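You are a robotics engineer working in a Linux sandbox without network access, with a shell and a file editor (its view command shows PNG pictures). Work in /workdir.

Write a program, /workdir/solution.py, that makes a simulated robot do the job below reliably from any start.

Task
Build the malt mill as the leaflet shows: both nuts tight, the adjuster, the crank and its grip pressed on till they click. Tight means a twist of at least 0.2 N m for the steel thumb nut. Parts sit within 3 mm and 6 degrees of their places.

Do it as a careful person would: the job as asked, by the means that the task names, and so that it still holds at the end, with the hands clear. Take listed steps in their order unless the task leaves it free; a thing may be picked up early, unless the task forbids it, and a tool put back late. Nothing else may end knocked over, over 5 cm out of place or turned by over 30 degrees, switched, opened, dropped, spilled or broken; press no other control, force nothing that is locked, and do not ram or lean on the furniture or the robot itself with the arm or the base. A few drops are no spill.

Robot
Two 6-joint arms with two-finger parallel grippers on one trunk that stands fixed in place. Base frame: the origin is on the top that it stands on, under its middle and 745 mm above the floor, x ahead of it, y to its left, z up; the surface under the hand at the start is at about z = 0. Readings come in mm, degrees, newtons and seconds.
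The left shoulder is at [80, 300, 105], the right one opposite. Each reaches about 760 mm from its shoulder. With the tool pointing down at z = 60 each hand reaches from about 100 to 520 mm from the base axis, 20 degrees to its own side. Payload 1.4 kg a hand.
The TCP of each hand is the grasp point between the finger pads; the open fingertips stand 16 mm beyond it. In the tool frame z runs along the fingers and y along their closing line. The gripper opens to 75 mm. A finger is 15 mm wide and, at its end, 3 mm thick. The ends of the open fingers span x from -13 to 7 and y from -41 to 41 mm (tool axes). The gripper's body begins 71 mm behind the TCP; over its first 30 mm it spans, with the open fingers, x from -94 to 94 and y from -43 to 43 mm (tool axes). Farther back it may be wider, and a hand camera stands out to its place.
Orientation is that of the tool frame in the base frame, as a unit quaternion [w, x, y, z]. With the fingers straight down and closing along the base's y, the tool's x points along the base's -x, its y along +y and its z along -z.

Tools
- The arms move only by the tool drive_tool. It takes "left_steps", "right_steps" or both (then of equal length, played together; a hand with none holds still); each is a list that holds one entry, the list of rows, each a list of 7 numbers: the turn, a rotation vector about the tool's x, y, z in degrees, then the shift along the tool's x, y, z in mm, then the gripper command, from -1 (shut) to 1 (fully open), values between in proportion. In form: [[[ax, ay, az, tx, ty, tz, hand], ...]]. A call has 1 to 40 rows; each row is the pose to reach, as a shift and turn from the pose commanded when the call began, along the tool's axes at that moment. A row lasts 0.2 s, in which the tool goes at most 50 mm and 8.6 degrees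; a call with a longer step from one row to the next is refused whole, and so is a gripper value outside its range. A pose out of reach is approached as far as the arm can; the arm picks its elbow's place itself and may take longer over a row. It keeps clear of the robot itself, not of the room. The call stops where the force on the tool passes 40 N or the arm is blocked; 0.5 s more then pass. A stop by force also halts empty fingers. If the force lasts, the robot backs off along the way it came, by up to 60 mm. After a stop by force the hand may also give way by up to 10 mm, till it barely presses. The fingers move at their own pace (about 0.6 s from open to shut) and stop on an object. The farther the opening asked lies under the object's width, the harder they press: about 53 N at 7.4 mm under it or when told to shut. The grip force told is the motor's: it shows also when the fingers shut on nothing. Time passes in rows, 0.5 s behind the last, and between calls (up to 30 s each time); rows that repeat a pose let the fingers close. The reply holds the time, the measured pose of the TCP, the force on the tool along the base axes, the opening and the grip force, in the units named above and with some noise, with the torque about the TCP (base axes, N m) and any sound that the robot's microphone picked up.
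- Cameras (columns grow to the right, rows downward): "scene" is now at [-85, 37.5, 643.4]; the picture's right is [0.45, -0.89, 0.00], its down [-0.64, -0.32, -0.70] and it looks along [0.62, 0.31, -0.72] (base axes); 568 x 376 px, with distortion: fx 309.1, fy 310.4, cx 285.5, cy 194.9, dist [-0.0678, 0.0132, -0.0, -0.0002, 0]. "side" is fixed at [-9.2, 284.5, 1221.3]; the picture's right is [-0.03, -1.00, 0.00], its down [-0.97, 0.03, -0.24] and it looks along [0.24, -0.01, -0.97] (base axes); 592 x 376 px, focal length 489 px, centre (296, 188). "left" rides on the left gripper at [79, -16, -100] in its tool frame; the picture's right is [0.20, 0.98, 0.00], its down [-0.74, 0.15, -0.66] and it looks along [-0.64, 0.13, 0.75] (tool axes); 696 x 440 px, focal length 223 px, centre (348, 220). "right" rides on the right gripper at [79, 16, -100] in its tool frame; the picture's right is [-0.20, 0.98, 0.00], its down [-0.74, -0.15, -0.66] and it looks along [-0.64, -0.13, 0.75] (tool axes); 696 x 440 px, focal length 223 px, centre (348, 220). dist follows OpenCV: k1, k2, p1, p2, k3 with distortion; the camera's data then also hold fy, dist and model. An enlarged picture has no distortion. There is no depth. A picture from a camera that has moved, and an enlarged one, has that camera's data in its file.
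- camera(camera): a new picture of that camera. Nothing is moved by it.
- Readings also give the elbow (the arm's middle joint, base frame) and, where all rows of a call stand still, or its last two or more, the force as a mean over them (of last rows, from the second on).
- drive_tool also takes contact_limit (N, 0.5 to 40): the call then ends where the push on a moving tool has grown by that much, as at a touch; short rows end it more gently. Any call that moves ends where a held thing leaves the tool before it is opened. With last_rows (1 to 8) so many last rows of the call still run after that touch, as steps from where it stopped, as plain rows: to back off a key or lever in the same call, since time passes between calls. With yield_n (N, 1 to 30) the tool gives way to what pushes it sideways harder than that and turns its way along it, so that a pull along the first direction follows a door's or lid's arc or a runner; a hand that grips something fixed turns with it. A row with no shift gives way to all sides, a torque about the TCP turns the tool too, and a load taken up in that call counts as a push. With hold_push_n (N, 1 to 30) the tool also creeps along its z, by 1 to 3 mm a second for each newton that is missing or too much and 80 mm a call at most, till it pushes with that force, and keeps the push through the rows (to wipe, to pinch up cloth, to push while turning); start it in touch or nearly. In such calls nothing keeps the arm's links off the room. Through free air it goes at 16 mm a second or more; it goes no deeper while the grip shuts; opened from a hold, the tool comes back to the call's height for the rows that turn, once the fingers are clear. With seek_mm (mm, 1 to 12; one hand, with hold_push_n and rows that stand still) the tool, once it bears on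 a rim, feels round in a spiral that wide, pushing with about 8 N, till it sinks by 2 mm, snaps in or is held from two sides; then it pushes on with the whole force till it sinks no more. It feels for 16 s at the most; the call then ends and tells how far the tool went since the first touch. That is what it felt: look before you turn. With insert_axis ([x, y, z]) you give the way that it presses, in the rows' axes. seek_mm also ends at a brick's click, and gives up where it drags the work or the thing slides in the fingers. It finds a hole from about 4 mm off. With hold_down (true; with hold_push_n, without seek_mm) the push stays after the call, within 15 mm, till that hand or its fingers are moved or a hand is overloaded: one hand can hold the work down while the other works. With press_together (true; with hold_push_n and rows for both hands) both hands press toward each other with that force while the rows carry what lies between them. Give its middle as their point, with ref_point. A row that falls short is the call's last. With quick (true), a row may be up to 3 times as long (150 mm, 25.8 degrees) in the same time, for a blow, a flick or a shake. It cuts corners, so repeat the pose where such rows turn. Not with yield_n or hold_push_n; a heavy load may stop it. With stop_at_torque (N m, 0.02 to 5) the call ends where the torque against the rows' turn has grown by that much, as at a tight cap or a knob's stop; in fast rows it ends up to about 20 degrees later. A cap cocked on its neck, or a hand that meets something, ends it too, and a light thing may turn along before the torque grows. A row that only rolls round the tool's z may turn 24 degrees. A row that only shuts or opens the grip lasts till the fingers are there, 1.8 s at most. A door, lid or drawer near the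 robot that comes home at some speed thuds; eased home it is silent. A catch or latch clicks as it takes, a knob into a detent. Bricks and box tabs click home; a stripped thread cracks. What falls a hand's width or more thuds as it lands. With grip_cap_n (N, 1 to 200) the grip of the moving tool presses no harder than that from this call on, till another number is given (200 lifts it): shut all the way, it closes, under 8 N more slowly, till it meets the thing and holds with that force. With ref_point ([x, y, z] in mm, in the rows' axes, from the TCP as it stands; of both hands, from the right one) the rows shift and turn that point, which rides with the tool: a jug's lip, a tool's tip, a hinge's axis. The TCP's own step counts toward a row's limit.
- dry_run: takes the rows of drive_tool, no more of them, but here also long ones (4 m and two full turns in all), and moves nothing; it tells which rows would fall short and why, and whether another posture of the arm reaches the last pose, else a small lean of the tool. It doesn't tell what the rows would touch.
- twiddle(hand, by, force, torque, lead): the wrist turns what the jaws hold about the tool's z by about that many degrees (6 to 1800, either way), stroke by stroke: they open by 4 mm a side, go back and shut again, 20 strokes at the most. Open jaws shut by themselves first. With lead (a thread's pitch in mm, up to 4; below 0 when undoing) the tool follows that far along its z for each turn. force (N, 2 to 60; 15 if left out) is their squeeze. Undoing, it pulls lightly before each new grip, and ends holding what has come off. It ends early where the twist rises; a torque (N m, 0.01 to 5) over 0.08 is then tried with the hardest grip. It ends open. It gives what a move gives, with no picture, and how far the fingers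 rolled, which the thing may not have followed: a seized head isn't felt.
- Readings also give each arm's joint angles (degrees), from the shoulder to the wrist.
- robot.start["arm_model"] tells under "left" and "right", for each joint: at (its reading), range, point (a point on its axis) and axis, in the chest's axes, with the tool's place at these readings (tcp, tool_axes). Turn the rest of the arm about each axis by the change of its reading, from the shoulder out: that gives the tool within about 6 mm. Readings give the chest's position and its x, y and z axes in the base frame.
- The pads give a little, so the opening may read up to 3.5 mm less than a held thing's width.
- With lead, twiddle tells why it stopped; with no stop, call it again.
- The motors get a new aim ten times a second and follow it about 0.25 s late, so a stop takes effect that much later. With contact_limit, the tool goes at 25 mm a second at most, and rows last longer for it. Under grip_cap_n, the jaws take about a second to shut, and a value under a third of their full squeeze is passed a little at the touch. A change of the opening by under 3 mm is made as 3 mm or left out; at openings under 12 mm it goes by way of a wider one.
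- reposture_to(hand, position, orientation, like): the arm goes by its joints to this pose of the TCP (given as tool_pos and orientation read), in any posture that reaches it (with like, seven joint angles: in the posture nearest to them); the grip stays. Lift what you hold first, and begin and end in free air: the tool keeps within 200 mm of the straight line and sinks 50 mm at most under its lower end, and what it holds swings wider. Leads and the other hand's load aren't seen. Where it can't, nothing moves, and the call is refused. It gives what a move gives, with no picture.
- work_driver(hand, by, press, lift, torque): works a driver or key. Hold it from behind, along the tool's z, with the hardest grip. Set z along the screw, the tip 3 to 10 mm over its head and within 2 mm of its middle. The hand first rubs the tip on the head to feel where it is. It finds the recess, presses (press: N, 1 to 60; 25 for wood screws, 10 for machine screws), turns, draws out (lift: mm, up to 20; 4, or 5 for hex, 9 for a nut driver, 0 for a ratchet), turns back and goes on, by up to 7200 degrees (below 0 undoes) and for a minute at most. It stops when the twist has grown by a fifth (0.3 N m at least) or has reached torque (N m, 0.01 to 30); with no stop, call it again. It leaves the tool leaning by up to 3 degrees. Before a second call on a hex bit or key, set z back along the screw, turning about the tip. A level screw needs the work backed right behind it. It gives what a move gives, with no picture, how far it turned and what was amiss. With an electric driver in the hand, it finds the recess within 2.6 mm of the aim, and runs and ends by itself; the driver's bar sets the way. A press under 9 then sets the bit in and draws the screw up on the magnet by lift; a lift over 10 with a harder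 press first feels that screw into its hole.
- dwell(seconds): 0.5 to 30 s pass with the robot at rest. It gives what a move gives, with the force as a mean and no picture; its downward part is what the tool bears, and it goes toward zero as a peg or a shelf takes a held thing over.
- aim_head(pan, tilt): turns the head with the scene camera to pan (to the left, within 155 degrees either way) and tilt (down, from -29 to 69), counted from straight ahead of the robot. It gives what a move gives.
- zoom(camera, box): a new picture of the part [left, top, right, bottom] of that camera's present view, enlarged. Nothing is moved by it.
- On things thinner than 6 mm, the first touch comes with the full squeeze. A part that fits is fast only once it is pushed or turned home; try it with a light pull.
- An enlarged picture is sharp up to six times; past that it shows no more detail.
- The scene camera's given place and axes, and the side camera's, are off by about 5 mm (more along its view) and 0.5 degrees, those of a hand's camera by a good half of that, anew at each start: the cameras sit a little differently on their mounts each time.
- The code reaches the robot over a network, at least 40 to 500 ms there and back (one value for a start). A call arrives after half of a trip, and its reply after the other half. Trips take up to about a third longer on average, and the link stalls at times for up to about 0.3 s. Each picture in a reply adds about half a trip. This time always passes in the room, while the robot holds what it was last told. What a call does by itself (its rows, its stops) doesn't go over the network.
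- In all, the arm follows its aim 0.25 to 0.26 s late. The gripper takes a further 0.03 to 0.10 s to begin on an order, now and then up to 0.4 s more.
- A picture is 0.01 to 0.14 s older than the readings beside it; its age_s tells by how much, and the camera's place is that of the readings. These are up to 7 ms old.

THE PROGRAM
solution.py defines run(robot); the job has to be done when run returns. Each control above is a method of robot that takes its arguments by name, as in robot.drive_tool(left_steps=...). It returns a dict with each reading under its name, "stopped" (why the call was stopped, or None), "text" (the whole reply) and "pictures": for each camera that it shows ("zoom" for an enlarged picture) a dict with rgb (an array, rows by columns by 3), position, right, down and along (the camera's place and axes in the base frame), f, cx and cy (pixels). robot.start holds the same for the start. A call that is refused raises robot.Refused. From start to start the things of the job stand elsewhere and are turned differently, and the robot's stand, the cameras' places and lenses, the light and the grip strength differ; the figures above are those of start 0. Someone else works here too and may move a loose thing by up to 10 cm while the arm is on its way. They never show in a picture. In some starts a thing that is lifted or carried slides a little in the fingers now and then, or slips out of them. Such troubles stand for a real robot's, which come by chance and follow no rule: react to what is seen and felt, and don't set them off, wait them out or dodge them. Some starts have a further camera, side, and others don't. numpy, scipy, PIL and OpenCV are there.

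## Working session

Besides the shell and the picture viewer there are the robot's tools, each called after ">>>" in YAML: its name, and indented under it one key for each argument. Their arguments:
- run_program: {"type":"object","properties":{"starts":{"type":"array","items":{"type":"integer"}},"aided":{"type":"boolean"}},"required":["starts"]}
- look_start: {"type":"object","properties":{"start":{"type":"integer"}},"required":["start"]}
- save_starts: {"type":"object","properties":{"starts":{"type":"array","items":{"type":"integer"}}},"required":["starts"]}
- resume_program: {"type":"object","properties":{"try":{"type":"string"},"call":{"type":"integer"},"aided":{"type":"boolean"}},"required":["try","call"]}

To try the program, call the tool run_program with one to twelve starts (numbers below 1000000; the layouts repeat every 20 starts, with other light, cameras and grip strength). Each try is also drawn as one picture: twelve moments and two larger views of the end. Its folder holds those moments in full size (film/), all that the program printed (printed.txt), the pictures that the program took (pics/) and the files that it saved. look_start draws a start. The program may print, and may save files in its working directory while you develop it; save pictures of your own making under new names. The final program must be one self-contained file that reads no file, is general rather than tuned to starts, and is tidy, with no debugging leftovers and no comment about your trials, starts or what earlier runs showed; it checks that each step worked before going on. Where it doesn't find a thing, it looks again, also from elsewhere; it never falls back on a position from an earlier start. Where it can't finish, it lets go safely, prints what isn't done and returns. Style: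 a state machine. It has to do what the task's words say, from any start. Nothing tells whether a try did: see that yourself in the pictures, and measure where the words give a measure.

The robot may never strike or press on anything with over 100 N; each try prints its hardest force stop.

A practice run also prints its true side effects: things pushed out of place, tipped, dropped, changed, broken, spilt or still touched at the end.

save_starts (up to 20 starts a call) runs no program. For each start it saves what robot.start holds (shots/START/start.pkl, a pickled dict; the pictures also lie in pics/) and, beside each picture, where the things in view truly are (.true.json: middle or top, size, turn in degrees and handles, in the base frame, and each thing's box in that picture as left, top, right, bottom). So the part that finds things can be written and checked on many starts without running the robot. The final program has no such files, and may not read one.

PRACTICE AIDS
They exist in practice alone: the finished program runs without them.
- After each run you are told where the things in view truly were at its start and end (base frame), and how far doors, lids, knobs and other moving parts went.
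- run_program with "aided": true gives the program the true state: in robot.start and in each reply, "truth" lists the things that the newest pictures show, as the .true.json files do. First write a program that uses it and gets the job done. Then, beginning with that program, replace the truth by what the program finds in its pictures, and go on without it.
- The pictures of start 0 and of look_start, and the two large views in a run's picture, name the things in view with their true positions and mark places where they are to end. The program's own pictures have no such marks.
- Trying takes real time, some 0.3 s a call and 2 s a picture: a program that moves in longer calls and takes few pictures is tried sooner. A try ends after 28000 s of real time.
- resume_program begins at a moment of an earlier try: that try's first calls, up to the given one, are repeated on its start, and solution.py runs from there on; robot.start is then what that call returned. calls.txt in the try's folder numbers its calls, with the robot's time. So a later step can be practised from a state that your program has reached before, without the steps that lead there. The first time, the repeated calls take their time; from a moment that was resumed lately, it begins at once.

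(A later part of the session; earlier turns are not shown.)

```bash
cd /workdir; cp -r src /tmp/src_ctx8; cat src/a_head.py src/b_kin.py src/c_calib.py src/d_shapes.py
```

```text
"""Builds the malt mill as its leaflet shows, with the left arm and the camera on its hand.

Lengths are in mm, angles in degrees and forces in N. Poses are 4x4 matrices; the table's top is z = 0.
"""
import copy
import itertools
from collections import Counter
from contextlib import suppress
from dataclasses import dataclass, field, replace
from enum import Enum, auto
from functools import cache, cached_property

import cv2
import numpy as np
from scipy import fft, ndimage
from scipy.optimize import least_squares
from scipy.sparse.csgraph import dijkstra
from scipy.spatial.transform import Rotation

UP = np.array([0.0, 0.0, 1.0])


class Trouble(Exception):
    """A move that cannot be planned, or that did not go as planned."""


# ---------------------------------------------------------------- poses

def pose(rotation=np.eye(3), position=(0, 0, 0)):
    rotation, position = np.asarray(rotation, float), np.asarray(position, float)
    out = np.zeros(np.broadcast_shapes(rotation.shape[:-2], position.shape[:-1]) + (4, 4))
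    out[..., :3, :3], out[..., :3, 3], out[..., 3, 3] = rotation, position, 1
    return out


def shift(position):
    return pose(position=position)


def turn(axis, degrees):
    """A turn about the x, y or z axis (0, 1 or 2)."""
    angle = np.radians(degrees)
    i, j = (axis + 1) % 3, (axis + 2) % 3
    out = np.zeros(np.shape(angle) + (4, 4))
    out[..., axis, axis] = out[..., 3, 3] = 1
    out[..., i, i] = out[..., j, j] = np.cos(angle)
    out[..., j, i] = np.sin(angle)
    out[..., i, j] = -out[..., j, i]
    return out


def inverse(frame):
    back = np.swapaxes(frame[..., :3, :3], -1, -2)
    return pose(back, -(back @ frame[..., :3, 3:])[..., 0])


def apply(frame, points):
    points = np.asarray(points, float)
    if points.ndim == 1:
        return frame[..., :3, :3] @ points + frame[..., :3, 3]
    return points @ np.swapaxes(frame[..., :3, :3], -1, -2) + frame[..., None, :3, 3]


def from_twist(twist):
    """The pose given by a rotation vector and a shift."""
    return pose(Rotation.from_rotvec(twist[:3], degrees=True).as_matrix(), twist[3:])


def to_twist(frame):
    return np.r_[Rotation.from_matrix(frame[:3, :3]).as_rotvec(degrees=True), frame[:3, 3]]


def length(vectors):
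    return np.linalg.norm(vectors, axis=-1)


def unit(vectors):
    return vectors / np.maximum(length(vectors), 1e-9)[..., None]


def angle_between(a, b):
    return np.degrees(np.arccos(np.clip(np.sum(unit(a) * unit(b), -1), -1, 1)))


def heading(vector):
    return np.degrees(np.arctan2(vector[..., 1], vector[..., 0]))


def wrap(degrees):
    return (degrees + 180) % 360 - 180


def swing(frame, axis):
    """The frame turned about its origin by the least angle that lays its z along the axis."""
    normal = np.cross(frame[:3, 2], axis)
    if length(normal) < 1e-9:
        normal = frame[:3, 0]
    rotation = Rotation.from_rotvec(unit(normal) * angle_between(frame[:3, 2], axis), degrees=True)
    return pose(rotation.as_matrix() @ frame[:3, :3], frame[:3, 3])


def spins(step):
    return turn(2, np.arange(0, 360, step))


def grid(*axes):
    """All combinations of the given values, one array for each axis."""
    return [values.ravel() for values in np.meshgrid(*axes, indexing="ij")]


# ---------------------------------------------------------------- the left arm's kinematics

ARM_FOOT = np.array([60.0, 300.0, 105.0])
SHOULDER_OUT, UPPER_ARM, FOREARM, WRIST_DROP = 20.0, 264.0, (245.0, 60.0), 74.0
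WRIST_TO_TCP = np.array([44.0, 0.0, 166.3])
JOINT_MIN = np.array([-148.0, -88.0, 2.0, -88.0, 2.0, -118.0])
JOINT_MAX = np.array([173.0, 118.0, 175.0, 88.0, 178.0, 118.0])
WORK_MIN = np.maximum(JOINT_MIN, [-110, -55, 22, -88, 10, -118])
WORK_MAX = np.minimum(JOINT_MAX, [105, 118, 175, 88, 170, 118])


def link_frames(joints):
    """The frames at the shoulder, elbow, forearm's end, wrist and TCP."""
    q = np.moveaxis(np.asarray(joints, float), -1, 0)
    shoulder = shift(ARM_FOOT) @ turn(2, -q[0]) @ shift([SHOULDER_OUT, 0, 0]) @ turn(1, q[1])
    elbow = shoulder @ shift([0, 0, UPPER_ARM]) @ turn(1, q[2] - 90)
    knuckle = elbow @ shift([FOREARM[0], 0, FOREARM[1]]) @ turn(1, q[3] - 90)
    wrist = knuckle @ shift([0, 0, -WRIST_DROP]) @ turn(0, q[4] - 90)
    tool = wrist @ turn(2, q[5]) @ turn(1, 180) @ shift(WRIST_TO_TCP)
    return shoulder, elbow, knuckle, wrist, tool


def forward(joints):
    return link_frames(joints)[-1]


def backward(tool):
    """The joint angles of a TCP pose, NaN beyond the arm's length."""
    wrist = apply(tool, -WRIST_TO_TCP) - ARM_FOOT
    yaw = heading(wrist)
    local = turn(2, -yaw) @ tool @ turn(1, 180)
    pitch = np.arctan2(local[..., 0, 2], local[..., 2, 2])
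    out = length(wrist[..., :2]) - SHOULDER_OUT + WRIST_DROP * np.sin(pitch)
    high = wrist[..., 2] + WRIST_DROP * np.cos(pitch)
    fore = np.hypot(*FOREARM)
    with np.errstate(invalid="ignore"):
        bend = np.arccos((out ** 2 + high ** 2 - UPPER_ARM ** 2 - fore ** 2) / (2 * UPPER_ARM * fore))
    second = np.arctan2(out, high) - np.arctan2(fore * np.sin(bend), UPPER_ARM + fore * np.cos(bend))
    third = bend + np.arctan2(FOREARM[1], FOREARM[0])
    return np.degrees(np.stack([
        -np.radians(yaw), second, third, pitch + np.pi - second - third,
        np.arccos(np.clip(local[..., 1, 2], -1, 1)), np.arctan2(local[..., 1, 0], local[..., 1, 1])], -1))


def joint_axes(joints):
    """A point on each joint's axis and its direction, and the frames of the links."""
    frames = shoulder, elbow, knuckle, wrist, tool = link_frames(joints)
    across = shoulder[..., :3, 1]
    points = [np.broadcast_to(ARM_FOOT, across.shape)] + [f[..., :3, 3] for f in (shoulder, elbow, knuckle, wrist, wrist)]
    axes = [np.broadcast_to(-UP, across.shape), across, across, across, wrist[..., :3, 0], wrist[..., :3, 2]]
    return np.stack(points, -2), np.stack(axes, -2), frames


def jacobian(joints):
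    """How far the TCP goes for each degree of each joint (3 x 6)."""
    points, axes, frames = joint_axes(joints)
    return np.radians(np.cross(axes, frames[-1][:3, 3] - points)).T


@dataclass
class Load:
    """A force on the tool, along the base axes, and the point of the tool frame where it acts."""
    force: np.ndarray = field(default_factory=lambda: np.zeros(3))
    point: np.ndarray = field(default_factory=lambda: np.zeros(3))


def joint_torques(joints, load):
    """The torques that the arm's own weight and that the load put on the joints, in N m."""
    points, axes, (shoulder, elbow, knuckle, wrist, tool) = joint_axes(joints)

    def torque(force, at):
        return np.sum(np.cross(at[..., None, :] - points, force[..., None, :]) * axes, -1) / 1000

    links = [(2, 11.8, apply(shoulder, [0, 0, UPPER_ARM / 2])), (3, 9.8, apply(elbow, [122, 0, 30])),
             (4, 4.4, apply(knuckle, [0, 0, -37])), (5, 3.9, wrist[..., :3, 3]), (6, 6.9, apply(tool, [-44, 0, -100]))]
    own = sum(torque(-weight * UP, centre) * (np.arange(6) < carriers) for carriers, weight, centre in links)
    return own, torque(load.force, tool[..., :3, 3] + (tool[..., :3, :3] @ load.point[..., None])[..., 0])


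def joint_room(joints):
    """How far the joint nearest to the end of its working range is from it; negative beyond."""
    return np.nan_to_num(np.minimum(joints - WORK_MIN, WORK_MAX - joints).min(-1), nan=-99)


def read_tool(reply):
    w, x, y, z = reply["left_orientation"]
    return pose(Rotation.from_quat([x, y, z, w]).as_matrix(), reply["left_tool_pos"])


def read_joints(reply):
    """The joint readings, sharpened with the finer reading of the TCP's place."""
    joints = np.delete(np.array(reply["left_joint angles"], float), 2)
    slope = jacobian(joints)
    miss = reply["left_tool_pos"] - forward(joints)[:3, 3]
    return joints + slope.T @ np.linalg.solve(slope @ slope.T + 4 * np.eye(3), miss)


# ---------------------------------------------------------------- where the hand and its camera truly are

CAMERA_MOUNT = pose(Rotation.from_matrix([[0.202, -0.739, -0.643], [0.979, 0.152, 0.133], [0, -0.656, 0.755]])
                    .as_matrix(), [78.7, -16.3, -100.1])
FOCAL, PICTURE = 223.1, np.array([696, 440])
BACKLASH = np.array([0.1, 0, 0, 0, 0, 0])
MOTOR_GIVE = np.degrees(1 / np.array([80, 80, 80, 10, 10, 10]))  # degrees for each N m, which the readings show

# What the readings miss, joint by joint: an offset, a give under torque, a play and an error of scale.
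USUAL_ERRORS = np.array([[0, 0, 0, 0, 0, 0], [0, 0.03, 0.015, 0.28, 0.6, 0.6], [0, 0.17, 0, 0.05, 0.15, 0], [0] * 6])
ERROR_SPREAD = np.array([[0, 2, 2, 2.5, 2, 3], [0, 0.015, 0.02, 0.08, 0.3, 0], [0, 0.1, 0, 0.1, 0.2, 0],
                         [0.3, 0.2, 0.2, 0.2, 0.3, 0.15]])
PLAY_TORQUE = np.array([0.25, 0.25, 0.25, 0.05, 0.05, 0.05])
HOME = np.array([0.0, 10, 80, 65, 90, 0])


@dataclass
class Stance:
    """What the true pose of the hand follows from: the joint readings and the torques on the joints."""
    joints: np.ndarray
    torques: np.ndarray


@dataclass
class Calibration:
    """The errors of the joints, the place of the camera on the hand and that of the arm on the table."""
    errors: np.ndarray = field(default_factory=USUAL_ERRORS.copy)
    mount: np.ndarray = field(default_factory=CAMERA_MOUNT.copy)
    foot: np.ndarray = field(default_factory=lambda: np.eye(4))

    SPREAD = np.r_[ERROR_SPREAD.ravel(), 0.3, 0.3, 0.3, 2.5, 2.5, 5, 0.7, 1, 4]

    @classmethod
    def from_deviations(cls, deviations):
        errors, mount, foot = np.split(deviations * cls.SPREAD, [24, 30])
        return cls(USUAL_ERRORS + errors.reshape(4, 6), CAMERA_MOUNT @ from_twist(mount),
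                   from_twist([*foot[:2], 0, 0, 0, foot[2]]))

    def error(self, joints, torques):
        offset, give, play, scale = self.errors
        return offset + give * torques + play * np.tanh(torques / PLAY_TORQUE) + scale * np.radians(joints - HOME)

    def joints(self, stance):
        return stance.joints + self.error(stance.joints, stance.torques)

    def tool(self, joints):
        return self.foot @ forward(joints)

    def solve(self, tool):
        return backward(inverse(self.foot) @ tool)

    def command(self, joints, load):
        """What the motors must be told so that the joints truly stand there and bear the load."""
        reading = joints - self.errors[0]
        own, outer = joint_torques(reading, load)
        return joints - self.error(reading, own + outer) - MOTOR_GIVE * outer


# ---------------------------------------------------------------- shapes

@dataclass
class Solid:
    """A box or a cylinder along z, with round holes (x, y, radius, from z, to z) along z."""
    centre: np.ndarray
    half: np.ndarray
    is_round: bool
    holes: tuple = ()

    def distance(self, points):
        """How far the points lie outside; the holes count as filled."""
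        offset = np.abs(points - self.centre)
        if self.is_round:
            over = np.stack([np.hypot(offset[..., 0], offset[..., 1]), offset[..., 2]], -1) - self.half[1:]
        else:
            over = offset - self.half
        return length(np.maximum(over, 0)) + np.minimum(over.max(-1), 0)

    def hides(self, points, eye, margin):
        """Whether the solid, grown by the margin, lies between each point and the eye."""
        start, way, half = points - self.centre, eye - points + 1e-9, self.half + margin
        ends = (np.array([-half, half])[:, None] - start) / way
        enter, leave = np.maximum(ends.min(0).max(1), 0), np.minimum(ends.max(0).min(1), 1)
        if self.is_round:
            a, b = np.sum(way[:, :2] ** 2, 1), np.sum(way[:, :2] * start[:, :2], 1)
            root = np.sqrt(np.maximum(b * b - a * (np.sum(start[:, :2] ** 2, 1) - half[0] ** 2), 0))
            enter, leave = np.maximum(enter, (-b - root) / a), np.minimum(leave, (-b + root) / a)
        hidden = enter < leave
        for x, y, radius, low, high in self.holes:
            passes = True
            for step in (enter, leave):
                at = points + way * step[:, None]
                passes &= (np.hypot(at[:, 0] - x, at[:, 1] - y) < radius - margin) & (at[:, 2] > low) & (at[:, 2] < high)
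            hidden &= ~passes
        return hidden


class Shape:
    """Solids, the edges by which a picture shows them, and flutes, of which only the direction is known."""

    def __init__(self):
        self.solids, self.lines, self.arcs, self.barrels, self.flutes = [], [], [], [], []

    def box(self, centre, size, holes=(), axes=(0, 1, 2)):
        """A box with holes (x, y, radius) through it, and edges along the given axes."""
        centre, half = np.array(centre, float), np.array(size) / 2
        self.solids.append(Solid(centre, half, False, tuple((x, y, r, -1e3, 1e3) for x, y, r in holes)))
        for axis, a, b in itertools.product(axes, (-1, 1), (-1, 1)):
            self.lines.append([centre + half * np.roll([end, a, b], axis) for end in (-1, 1)])
        self.arcs += [(x, y, centre[2] + side * half[2], r, 0, 360) for x, y, r in holes for side in (-1, 1)]
        return self

    def lathe(self, profile, at=(0, 0), bore=(), arc=(0, 360)):
        """A turned body from the (radius, z) outlines of its outside and of its bore, bottom first."""
        holes = ()
        if bore:
            holes = ((*at, min(bore)[0], bore[0][1] - 0.1, bore[-1][1] + 0.1),)
            self.arcs += [(*at, z, radius, 0, 360) for radius, z in bore]
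        self.arcs += [(*at, z, radius, *arc) for radius, z in profile]
        for (r0, z0), (r1, z1) in zip(profile, profile[1:]):
            if z1 > z0:
                half = np.array([min(r0, r1), min(r0, r1), (z1 - z0) / 2])
                self.solids.append(Solid(np.array([*at, (z0 + z1) / 2]), half, True, holes))
                if r0 == r1:
                    self.barrels.append((*at, z0, z1, r0))
        return self

    def add(self, other, offset):
        """Takes in another shape, shifted by the offset."""
        x, y, z = offset
        self.solids += [replace(solid, centre=solid.centre + offset, holes=tuple(
            np.add(hole, (x, y, 0, z, z)) for hole in solid.holes)) for solid in other.solids]
        self.lines += [np.add(line, offset) for line in other.lines]
        self.flutes += [np.add(line, offset) for line in other.flutes]
        self.arcs += [np.add(arc, (x, y, z, 0, 0, 0)) for arc in other.arcs]
        self.barrels += [np.add(barrel, (x, y, z, z, 0)) for barrel in other.barrels]
        return self

    @cached_property
    def size(self):
        return length(np.ptp(self.corners, axis=0))

    @cached_property
    def corners(self):
        """The corners of the box around the shape."""
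        ends = np.array([solid.centre + side * solid.half for solid in self.solids for side in (-1, 1)])
        return np.stack(grid(*zip(ends.min(0), ends.max(0))), 1)

    @cached_property
    def skin(self):
        """Points on the surface of the shape."""
        points = []
        for solid in self.solids:
            spots = np.stack(grid(*[np.linspace(-0.9, 0.9, 3 + int(half ** 0.7)) for half in solid.half]), 1)
            if solid.is_round:
                out = np.maximum(length(spots[:, :2]), np.abs(spots[:, 2]))
            else:
                out = np.abs(spots).max(1)
            spots = solid.centre + (spots / out[:, None].clip(0.1))[out > 0.8] * solid.half
            for x, y, radius, low, high in solid.holes:
                spots = spots[(length(spots[:, :2] - (x, y)) > radius + 1) | (spots[:, 2] < low) | (spots[:, 2] > high)]
            points.append(spots)
        return np.concatenate(points)

    def distance(self, points):
        return np.min([solid.distance(points) for solid in self.solids], 0)

    def hides(self, points, eye, margin=-0.15):
        hidden = np.zeros(len(points), bool)
        for solid in self.solids:
            hidden |= solid.hides(points, eye, margin)
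        return hidden

    def edges(self, eye, spacing, fluted=False):
        """Points along all edges and along the flanks of the barrels as seen from the eye, and their directions."""
        lines, points, ways = self.lines + self.flutes * fluted, [], []
        for x, y, low, high, radius in self.barrels:
            towards = eye[:2] - (x, y)
            if length(towards) > radius:
                for side in (-1, 1):
                    angle = np.arctan2(towards[1], towards[0]) + side * np.arccos(radius / length(towards))
                    lines.append([np.array([x + radius * np.cos(angle), y + radius * np.sin(angle), z])
                                  for z in (low, high)])
        for start, end in lines:
            count = max(int(length(end - start) / spacing), 1)
            points.append(start + np.outer((np.arange(count) + 0.5) / count, end - start))
            ways.append(np.tile(unit(end - start), (count, 1)))
        for x, y, z, radius, first, last in self.arcs:
            count = max(int(np.radians(last - first) * radius / spacing), 12)
            angle = np.radians(np.linspace(first, last, count, endpoint=False))
            points.append(np.c_[x + radius * np.cos(angle), y + radius * np.sin(angle), np.full(count, z)])
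            ways.append(np.c_[-np.sin(angle), np.cos(angle), 0 * angle])
        return np.concatenate(points), np.concatenate(ways)
```

```bash
cd /workdir; cat src/e_vision.py src/f_parts.py
```

```text
# ---------------------------------------------------------------- fitting shapes to pictures

def edge_field(image, faint):
    """For each pixel the way of its edge, as a complex number of twice the angle that is near 1 for a clear edge."""
    across, down = [cv2.Sobel(image, cv2.CV_32F, *order, scale=1 / 8) for order in ((1, 0), (0, 1))]
    xx, xy, yy = [cv2.transform(a * b, np.ones((1, 3))) for a, b in ((across, across), (across, down), (down, down))]
    return (xx - yy + 2j * xy) * (1 / (xx + yy + np.float32(faint) ** 2))


def doubled(normals):
    return (normals[..., 0] + 1j * normals[..., 1]) ** 2


class View:
    """A picture of the hand's camera, with the pose of the camera and the things that may hide others in it."""

    def __init__(self, picture, stance, opening=75.0):
        self.rgb, self.focal, self.stance, self.opening = picture["rgb"], picture["f"], stance, opening
        self.centre = np.array([picture["cx"], picture["cy"]]) - 0.5
        self.size = np.array(self.rgb.shape[1::-1])
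        self.smooth = cv2.GaussianBlur(self.rgb.astype(np.float32), (0, 0), 0.8)
        self.grain = max(np.median(length(np.diff(self.smooth[::4], axis=1))), 0.25)
        self.camera = self.tool = None
        self.blockers, self.fields = [], {}

    def place(self, calibration):
        self.tool = calibration.tool(calibration.joints(self.stance))
        self.camera = self.tool @ calibration.mount
        return self

    def behind(self, blockers):
        view = copy.copy(self)
        view.blockers = blockers
        return view

    def moved(self, move):
        view = copy.copy(self)
        view.tool, view.camera = move @ self.tool, move @ self.camera
        return view

    def among(self, things, target):
        """The same view with those things as blockers that may stand between the camera and the target."""
        eye, middle = self.camera[:3, 3], target.middle()

        def in_the_way(thing):
            sight = np.linspace(eye, middle, 20)
            return thing.kind.shape.distance(apply(inverse(thing.frame), sight)).min() < target.kind.shape.size / 2

        return self.behind([thing for thing in things if thing is not target and not thing.is_block and in_the_way(thing)])

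    def colours(self, thing):
        """The z in its own frame and the colour of each visible point of a thing."""
        shape = thing.kind.shape
        points = shape.skin[~shape.hides(shape.skin, apply(inverse(thing.frame), self.camera[:3, 3]))]
        points = points[self.shows(apply(thing.frame, points))]
        return points[:, 2], self.colours_at(apply(thing.frame, points))

    def colours_at(self, points):
        columns, rows = np.round(self.project(points)).astype(int).T
        return self.smooth[rows, columns]

    def level_points(self, height):
        """Where the lines of sight of every fourth pixel come down to a height."""
        rows, columns = grid(*[np.arange(2, size, 4) for size in self.size[::-1]])
        ways = np.c_[(np.c_[columns, rows] - self.centre) / self.focal, np.ones(len(rows))] @ self.camera[:3, :3].T
        return self.camera[:3, 3] + ways * (height - self.camera[2, 3]) / np.minimum(ways[:, 2:], -0.05)

    def project(self, points):
        local = (points - self.camera[:3, 3]) @ self.camera[:3, :3]
        return local[..., :2] / np.maximum(local[..., 2:], 1) * self.focal + self.centre

    def mm_per_pixel(self, point):
        local = apply(inverse(self.camera), point)
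        return max(local[2], 20) / self.focal

    def shows(self, points, border=3):
        """Whether the points lie in the picture and neither the gripper nor a blocker hides them."""
        pixels = self.project(points)
        seen = np.all((pixels > border) & (pixels < self.size - 1 - border), 1)
        seen &= (points - self.camera[:3, 3]) @ self.camera[:3, 2] > 20
        to_tool = inverse(self.tool)
        seen[seen] = ~gripper_hides(apply(to_tool, points[seen]), apply(to_tool, self.camera[:3, 3]), self.opening)
        for thing in self.blockers:
            back = inverse(thing.frame)
            seen[seen] = ~thing.kind.shape.hides(apply(back, points[seen]), apply(back, self.camera[:3, 3]), 0.5)
        return seen

    def outline(self, shape, frame, spacing, fluted=False):
        """The visible edge points of a shape, their pixels, and the normals of the edges in the picture."""
        eye = apply(inverse(frame), self.camera[:3, 3])
        points, ways = shape.edges(eye, spacing, fluted)
        clear = ~shape.hides(points, eye)
        points, ways = apply(frame, points[clear]), ways[clear] @ frame[:3, :3].T
        seen = self.shows(points)
        points, ways = points[seen], ways[seen]
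        pixels = self.project(points)
        along = self.project(points + 0.1 * ways) - pixels
        long_enough = length(along) > 0.025 / self.mm_per_pixel(frame[:3, 3])
        return points[long_enough], pixels[long_enough], unit(along[long_enough]) @ [[0, 1], [-1, 0]]

    def agreement(self, shape, frames, blur):
        """How well the edges of the shape lie on the picture's in each of some like poses, and how many count."""
        middle = frames[len(frames) // 2]
        points, _, normals = self.outline(shape, middle, shape.size / 25, True)
        if len(points) < 8:
            return np.zeros(len(frames)), 0
        step = max(round(0.7 * blur / self.mm_per_pixel(points.mean(0))), 1)
        if step not in self.fields:
            small = cv2.resize(self.smooth, None, fx=1 / step, fy=1 / step, interpolation=cv2.INTER_AREA)
            self.fields[step] = np.pad(edge_field(small, 1.5 + self.grain), 1)
        edges = self.fields[step]
        pixels = (self.project(apply(frames @ inverse(middle), points)) + 0.5) / step + 1
        columns, rows = np.moveaxis(np.clip(pixels, 0, np.array(edges.shape[::-1]) - 1).astype(int), -1, 0)
        return (edges[rows, columns] * doubled(normals).conj()).real.sum(1), len(points)

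    def steps(self, pixels, normals, reach):
        """Where the colour steps along each normal, and how clearly (0 to 1; 0 where it does not)."""
        offsets = np.arange(-reach - 2, reach + 3, dtype=np.float32)
        along = normals @ [[0, 1], [-1, 0]]
        colours = 0
        for side in (-2, 0, 2):
            at = (pixels + side * along)[:, None] + offsets[:, None] * normals[:, None]
            colours = colours + cv2.remap(self.smooth, at.astype(np.float32), None, cv2.INTER_LINEAR,
                                          borderMode=cv2.BORDER_REPLICATE) / 3
        slope = length(colours[:, 2:] - colours[:, :-2]) / 2
        left, middle, right = slope[:, :-2], slope[:, 1:-1], slope[:, 2:]
        peak = (middle > left) & (middle >= right)
        where = offsets[2:-2] + np.where(peak, (right - left) / np.maximum(2 * (2 * middle - left - right), 1e-6), 0)
        return where, peak * middle ** 2 / (middle ** 2 + (3 * self.grain) ** 2)


FINGER_SIDES = np.array([[1, 0, 0, 8.5], [0, 0, 1, 18], [-0.69, 0, 0.72, 24], [0, 0, -1, 75], [-1, 0, 0, 97],
                         [0, -1, 0, 1.0], [0, 0.94, 0.34, 10.5], [0, 1, 0, 29]])


def gripper_hides(points, eye, opening):
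    """Whether a finger or the gripper's body lies between the points and the eye, all in the tool frame."""
    hidden = Solid(np.array([-44, 0, -105]), np.array([54, 48, 37]), False).hides(points, eye, 0)
    for side in (-1, 1):
        start, end = [p * [1, side, 1] - [0, opening / 2, 0] for p in (points, eye)]
        room = FINGER_SIDES[:, 3] - start @ FINGER_SIDES[:, :3].T
        rate = (end - start) @ FINGER_SIDES[:, :3].T + 1e-9
        enter = np.where(rate < 0, room / rate, 0).max(1, initial=0)
        hidden |= enter < np.where(rate > 0, room / rate, 1).min(1, initial=1)
    return hidden


def pixel_slopes(view, points, normals, pivot):
    """How far each point crosses its edge in the picture for each degree and mm of a twist about the pivot."""
    local = (points - view.camera[:3, 3]) @ view.camera[:3, :3]
    push = np.c_[normals, -np.sum(normals * local[:, :2], 1) / local[:, 2]] * view.focal / local[:, 2:]
    push = push @ view.camera[:3, :3].T
    return np.c_[np.radians(np.cross(points - pivot, push)), push]


def nudge(frame, twist):
    """The frame turned about its own origin and shifted, both along the base axes."""
    step = from_twist(twist)
    return pose(step[:3, :3] @ frame[:3, :3], frame[:3, 3] + step[:3, 3])


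def offset_from(frame, origin):
    return np.r_[to_twist(frame @ inverse(origin))[:3], frame[:3, 3] - origin[:3, 3]]


@dataclass
class Fit:
    frame: np.ndarray
    support: float
    points: int


def refine(shape, prior, views, spread, tolerances):
    """Moves a shape till its edges lie on those of the pictures.

    The spread says how far it may go from the prior: six standard deviations, or their covariance.
    The support is the share of the visible edges found, beyond what chance gives; all directions count alike.
    """
    stiffness = np.linalg.inv(np.diag(np.square(spread, dtype=float)) if np.ndim(spread) == 1 else spread)
    frame, spacing = prior, np.clip(shape.size / 50, 1.2, 6)
    for tolerance in tolerances:
        evidence = []
        for view in views:
            points, pixels, normals = view.outline(shape, frame, spacing)
            if len(points) >= 8:
                scale = view.mm_per_pixel(points.mean(0))
                width = max(tolerance / scale, 0.7)
                sectors = np.round(heading(normals) / 22.5).astype(int) % 8
                evidence.append((pixel_slopes(view, points, normals, frame[:3, 3]), width, scale,
                                 1 / (np.bincount(sectors)[sectors] + 0.1 * len(points)),
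                                 *view.steps(pixels, normals, int(max(2.5 * width, 5)))))
        if not evidence:
            return Fit(frame, 0.0, 0)
        twist, away = np.zeros(6), offset_from(frame, prior)
        for _ in range(5):
            information, pull, found, count = np.zeros((6, 6)), np.zeros(6), 0.0, 0
            for slopes, width, scale, rarity, where, clarity in evidence:
                merit = clarity * np.exp(-0.5 * ((where - (slopes @ twist)[:, None]) / width) ** 2)
                rows, best = np.arange(len(where)), merit.argmax(1)
                noise = (max(0.4 * width, 0.15 / scale)) ** 2 * max(len(rows) / 30, 1)
                weighted = slopes.T * merit[rows, best] / noise
                information += weighted @ slopes
                pull += weighted @ where[rows, best]
                chance = 0.5 * np.minimum(2.5 * width * clarity.mean(1), 1)
                found += len(rows) * np.average(merit[rows, best] - chance, weights=rarity)
                count += len(rows)
            twist = np.linalg.solve(information + stiffness, pull - stiffness @ away)
        frame, support = nudge(frame, twist), found / count
    return Fit(frame, support, count)


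def best_of(shape, frames, views, blur=1.5):
    """The one of some like poses that agrees best with the pictures, and how well (up to 1)."""
    sums, counts = zip(*[view.agreement(shape, frames, blur) for view in views])
    scores = np.sum(sums, 0) / max(sum(counts), 1)
    return frames[scores.argmax()], scores.max()


def displaced(frame, reach, step, yaws=(0,)):
    """The frame shifted sideways by all multiples of the step within the reach, and turned about the upright."""
    offsets = np.arange(-(reach // step), reach // step + 1) * step
    x, y, yaw = grid(offsets, offsets, yaws)
    return pose(turn(2, yaw)[:, :3, :3] @ frame[:3, :3], frame[:3, 3] + np.c_[x, y, 0 * x])


def tipped(frame, reach, step):
    """The frame tipped about its origin by all multiples of the step within the reach."""
    angles = np.arange(-(reach // step), reach // step + 1) * step
    x, y = grid(angles, angles)
    return pose((turn(0, x) @ turn(1, y))[:, :3, :3] @ frame[:3, :3], frame[:3, 3])


# ---------------------------------------------------------------- the things of the job

MAT_TOP, MILL_FLOOR = 12.0, 29.6
ROLLER_X, ROD_X, ROD_TOP, CRANK_ARM = 16.5, 60.0, 123.2, 100.0


@dataclass
class Band:
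    """A stretch where the fingers can hold a part. It runs along z of its frame, and they close along y."""
    width: float
    low: float
    high: float
    frame: np.ndarray = field(default_factory=lambda: np.eye(4))


@dataclass(eq=False)
class Kind:
    """A sort of thing. A part's frame lies under its middle as it sits in the mill, with z up."""
    name: str
    shape: Shape
    colour: tuple = ()
    bands: tuple = ()
    lies: tuple = ((0, 0),)  # the turns about x and y in which it can come to rest
    weight: float = 0.1
    centre: tuple = (0, 0, 8)
    is_round: bool = True
    reversible: bool = False
    stages: tuple = ((0, 0), (0, 90))  # the turns in which it may be put down on the way
    tip: tuple = ()  # the z from which on it has another colour, and that colour
    crown: tuple = (8.5, 0, 16)  # where a fingertip can press on it

    @cached_property
    def middle(self):
        return self.shape.corners.mean(0)

    @property
    def is_small(self):
        return self.shape.size < 45

    def resting(self, turns):
        """The pose in which it rests with these turns, with its middle over the origin."""
        frame = turn(1, turns[1]) @ turn(0, turns[0])
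        points = apply(frame, self.shape.edges(np.zeros(3), 2)[0])
        return shift([*-(points.min(0) + points.max(0))[:2] / 2, -points[:, 2].min()]) @ frame


@dataclass(eq=False)
class Thing:
    kind: Kind
    frame: np.ndarray

    @property
    def is_block(self):
        return self.kind.name == "block"

    def corners(self):
        return apply(self.frame, self.kind.shape.corners)

    def middle(self):
        return self.corners().mean(0)

    def surround(self, margin):
        """Points around the thing, a margin away, and within it."""
        out = self.kind.shape.corners - self.kind.middle
        return apply(self.frame, self.kind.middle + np.r_[out + margin * np.sign(out), out / 2])

    def skin(self):
        return apply(self.frame, self.kind.shape.skin)

    def overlaps(self, other):
        return self.is_near(other, 0) and any(np.quantile(a.distance(b.skin()), 0.1) < -1.5
                                              for a, b in ((self, other), (other, self))) or (
            other.kind in PARTS and length(self.middle() - other.middle()) < 12)

    def resembles(self, other):
        return (self.kind is other.kind and length(self.middle() - other.middle()) < 8
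                and angle_between(self.frame[:3, 2], other.frame[:3, 2]) < 25)

    def is_near(self, other, reach):
        mine, others = self.corners(), other.corners()
        return np.all(mine.min(0) < others.max(0) + reach) and np.all(others.min(0) < mine.max(0) + reach)

    def gap(self, others):
        """How far the thing is from touching the table or any of the others; negative inside them."""
        skin = self.skin()
        return min([skin[:, 2].min()] + [other.distance(skin).min() for other in others
                                         if not other.is_block and self.is_near(other, 20)])

    def dropped(self, others):
        """The thing lowered or raised till it rests on the table or on one of the others."""
        thing = replace(self, frame=shift(14 * UP) @ self.frame)
        for _ in range(4):
            thing.frame = shift(-np.clip(thing.gap(others), -4, 40) * UP) @ thing.frame
        return thing

    def distance(self, points):
        return self.kind.shape.distance(apply(inverse(self.frame), points))


def roller(name, top, tip):
    shape = Shape().lathe([(4, 0), (5, 1), (5, 16), (15, 16), (16, 17), (16, 91), (15, 92), (5, 92),
                           (5, top - 1), (4, top)])
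    shape.flutes = list(apply(spins(40), [[16, 0, 20], [16, 0, 88]]))
    return Kind(name, shape, (122, 122, 114), (Band(32, 17, 91), Band(10, 92, top - 1)), ((0, 0), (0, 90)),
                weight=5.0, centre=(0, 0, 57), stages=((0, 90),), tip=(top - 10, tip), crown=(0, 0, top))


def base_shape():
    shape = Shape().box((0, 0, -20), (199.6, 109.8, 14))
    shape.box((0, 0, -6.5), (155.7, 53.7, 13), [(side * ROLLER_X, 0, 8.2) for side in (-1, 1)])
    for side in (-1, 1):
        shape.lathe([(3.95, 0), (3.95, ROD_TOP - 1), (2.9, ROD_TOP)], (side * ROD_X, 0))
    return shape


def crank_shape():
    shape = Shape().lathe([(10.6, 0), (10.6, 24)], bore=[(5.5, 0), (5.5, 18)])
    shape.box((CRANK_ARM / 2, 0, 28), (CRANK_ARM, 22, 8), axes=(0,))
    shape.lathe([(11, 24), (11, 32)], arc=(90, 270)).lathe([(11, 24), (11, 32)], (CRANK_ARM, 0), arc=(-90, 90))
    return shape.lathe([(3.4, 32), (3.4, 67), (2.6, 68)], (CRANK_ARM, 0))


def plate_shape():
    holes = [(side * x, 0, radius) for side in (-1, 1) for x, radius in ((ROLLER_X, 8.2), (ROD_X, 4.6))]
    return Shape().box((0, 0, 5), (155.7, 53.7, 9.7), holes)


def turned(profile, bore):
    return Shape().lathe(profile, bore=bore)


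ANY_WAY = (0, 0), (0, 90), (0, 180)
BASE = Kind("base", base_shape(), is_round=False)
BUSH = Kind("bush", turned([(7.4, 0), (8, 0.6), (8, 9), (11, 9), (11, 15.65), (10.65, 16)], [(5.2, 0), (5.2, 15), (6.2, 16)]),
            (126, 100, 59), (Band(22, 9, 16), Band(16, 1, 9)), ((0, 0), (0, 72), (0, 180)),
            stages=((0, 0), (0, 90), (0, 105)), crown=(10, 0, 16))
LONG_ROLLER, SHORT_ROLLER = roller("long roller", 145, (75, 120, 82)), roller("short roller", 133, (175, 155, 60))
ROLLERS = LONG_ROLLER, SHORT_ROLLER
RING = Kind("ring", turned([(11.5, 0), (11.5, 8.5)], [(5.4, 0), (5.4, 8.5)]), (182, 182, 173), (Band(23, 0, 8.5),),
            ((0, 0), (0, 40), (0, 90)), centre=(0, 0, 4.25), reversible=True, crown=(8.5, 0, 8.5))
TUBE = Kind("tube", turned([(9.9, 0), (9.9, 93)], [(5.2, 0), (5.2, 93)]), (37, 40, 37), (Band(20, 0, 93),),
            ((0, 0), (0, 90)), weight=0.3, centre=(0, 0, 46.5), reversible=True, crown=(7.5, 0, 93))
PLATE = Kind("end plate", plate_shape(), (188, 69, 59), (Band(54, -24, 24, shift([0, 0, 5]) @ turn(1, 90)),),
             weight=2.0, centre=(0, 0, 5), is_round=False, stages=((0, 0),), crown=(40, 0, 10))
NUT = Kind("nut", turned([(8, 0), (8, 5), (11.8, 5), (11.8, 15.6), (11.5, 16)], [(4.25, 0), (4.25, 16)]), (73, 80, 76),
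           (Band(23.6, 5, 16),), ANY_WAY, weight=0.4)
ADJUSTER = Kind("adjuster", turned([(11.5, 0), (11.5, 14.8), (10.3, 16)], [(5.2, 0), (5.2, 12)]), (165, 140, 47),
                (Band(23, 0, 14.8),), ANY_WAY, crown=(0, 0, 16))
CRANK = Kind("crank", crank_shape(), (53, 82, 60),
             (Band(22, 0, 32), Band(21.2, 0, 23, turn(2, 90)), Band(6.8, 33, 67, shift([CRANK_ARM, 0, 0]) @ turn(2, 90)),
              Band(8, 12, 90, shift([0, 0, 28]) @ turn(1, 90) @ turn(2, 90))),
             ((0, 0), (90, 0), (-90, 0), (0, 15), (180, -20)), weight=0.7, centre=(42, 0, 26), is_round=False,
             stages=((0, 15), (-90, 0)), tip=(36, (120, 126, 122)), crown=(0, 0, 32))
GRIP = Kind("grip", turned([(10.5, 0), (11.5, 1), (11.5, 40), (11.5, 57), (9.5, 60)], [(4.2, 0), (4.2, 40)]),
            (138, 109, 72), (Band(23, 1, 57),), ANY_WAY, weight=0.2, centre=(0, 0, 31))
PARTS = BUSH, LONG_ROLLER, SHORT_ROLLER, RING, TUBE, PLATE, NUT, ADJUSTER, CRANK, GRIP

STANDS, CRANK_REST = np.array([[100, 280.4, MAT_TOP], [100, 190.3, MAT_TOP]]), np.array([10, -283.5, MAT_TOP])


def bench_shape():
    """The mat, with the two roller stands, the crank's rest and the battens for the end plate."""
    shape = Shape().box((0, 0, MAT_TOP / 2), (320, 740, MAT_TOP)).box(CRANK_REST + 12 * UP, (44, 16, 24))
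    for stand, side in zip(STANDS, (-1, 1)):
        shape.box(stand + 9 * UP, (34, 34, 18), [(*stand[:2], 5.5)]).box((100, 40 * side, MAT_TOP + 5), (66, 8, 10))
    return shape


BENCH = Kind("bench", bench_shape(), is_round=False)
BENCH_FROM_BASE = turn(2, -90) @ shift([45, 0, -MAT_TOP - MILL_FLOOR])


def block(low, high, frame=np.eye(4)):
    """A box-shaped space to keep out of."""
    return Thing(Kind("block", Shape().box(np.add(low, high) / 2, np.subtract(high, low))), frame)


def surroundings(bench, parts=()):
    """The clutter beside the mat, the wall, and the leaning leaflets, set back where parts have pushed them."""
    things = [block((330, -800, 0), (400, 800, 900), bench),
              block((-500, -800, 0), (200, -465, 45), bench), block((-500, 525, 0), (200, 800, 70), bench)]
    for y in np.arange(-733, 590, 221):
        half = block((0, y, 0), (40, y + 221, 420), bench @ shift([184, 0, 0]) @ turn(1, 30))
        pushed = -min([0] + [half.distance(part.skin()).min() for part in parts])
        things.append(replace(half, frame=shift(1.2 * pushed * bench[:3, 0]) @ half.frame))
    return things


TRUNK = [block((-95, -60, 0), (50, 60, 800)), block((-100, -430, 0), (600, -235, 500))]


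CLICK_PUSH, SEATED = 32.0, 1.4
TIGHT, AMPLY_TIGHT = 0.23, 0.29  # N m


@dataclass(eq=False)
class Step:
    """A part's seat in the frame of the base, and how far above the seat the part begins to fit."""
    kind: Kind
    seat: tuple
    entry: float
    push: float = 8.0  # how hard it is pressed while it is held
    drop: float = 0.0  # how far above its seat it may be let go
    leans: tuple = ((0, 0),)  # how far it may lean on its seat and at the top of its way, the best first
    catches: tuple = ()  # further heights at which it may catch
    slack: float = 4.0  # how far above its seat it may stop before it is pressed or screwed
    loose_host: Kind = None  # the part that it goes onto, while that can still sway
    clicks: bool = False


LEAFLET = (
    Step(BUSH, (ROLLER_X, 0, -9), 9, drop=3),
    Step(BUSH, (-ROLLER_X, 0, -9), 9, drop=3),
    Step(LONG_ROLLER, (ROLLER_X, 0, -9), 16),
    Step(SHORT_ROLLER, (-ROLLER_X, 0, -9), 16),
    Step(RING, (ROLLER_X, 0, 83), 53, drop=3, loose_host=LONG_ROLLER),
    Step(RING, (-ROLLER_X, 0, 83), 41, drop=3, loose_host=SHORT_ROLLER),
    Step(TUBE, (ROD_X, 0, 0), ROD_TOP),
    Step(TUBE, (-ROD_X, 0, 0), ROD_TOP),
    Step(PLATE, (0, 0, 93), 43, leans=((2, 10), (4.5, 13), (6.3, 16)), catches=(31,)),
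    Step(BUSH, (ROLLER_X, 0, 94), 42, drop=3, catches=(9,), loose_host=LONG_ROLLER),
    Step(BUSH, (-ROLLER_X, 0, 94), 30, drop=3, catches=(9,), loose_host=SHORT_ROLLER),
    Step(NUT, (ROD_X, 0, 103), 20.2, push=3, drop=7, slack=12),
    Step(NUT, (-ROD_X, 0, 103), 20.2, push=3, drop=7, slack=12),
    Step(ADJUSTER, (-ROLLER_X, 0, 112), 12, push=CLICK_PUSH, slack=7, clicks=True),
    Step(CRANK, (ROLLER_X, 0, 118), 18, push=3, slack=7, clicks=True),
    Step(GRIP, (ROLLER_X + CRANK_ARM, 0, 150), 36, push=CLICK_PUSH, slack=7, loose_host=CRANK, clicks=True))
```

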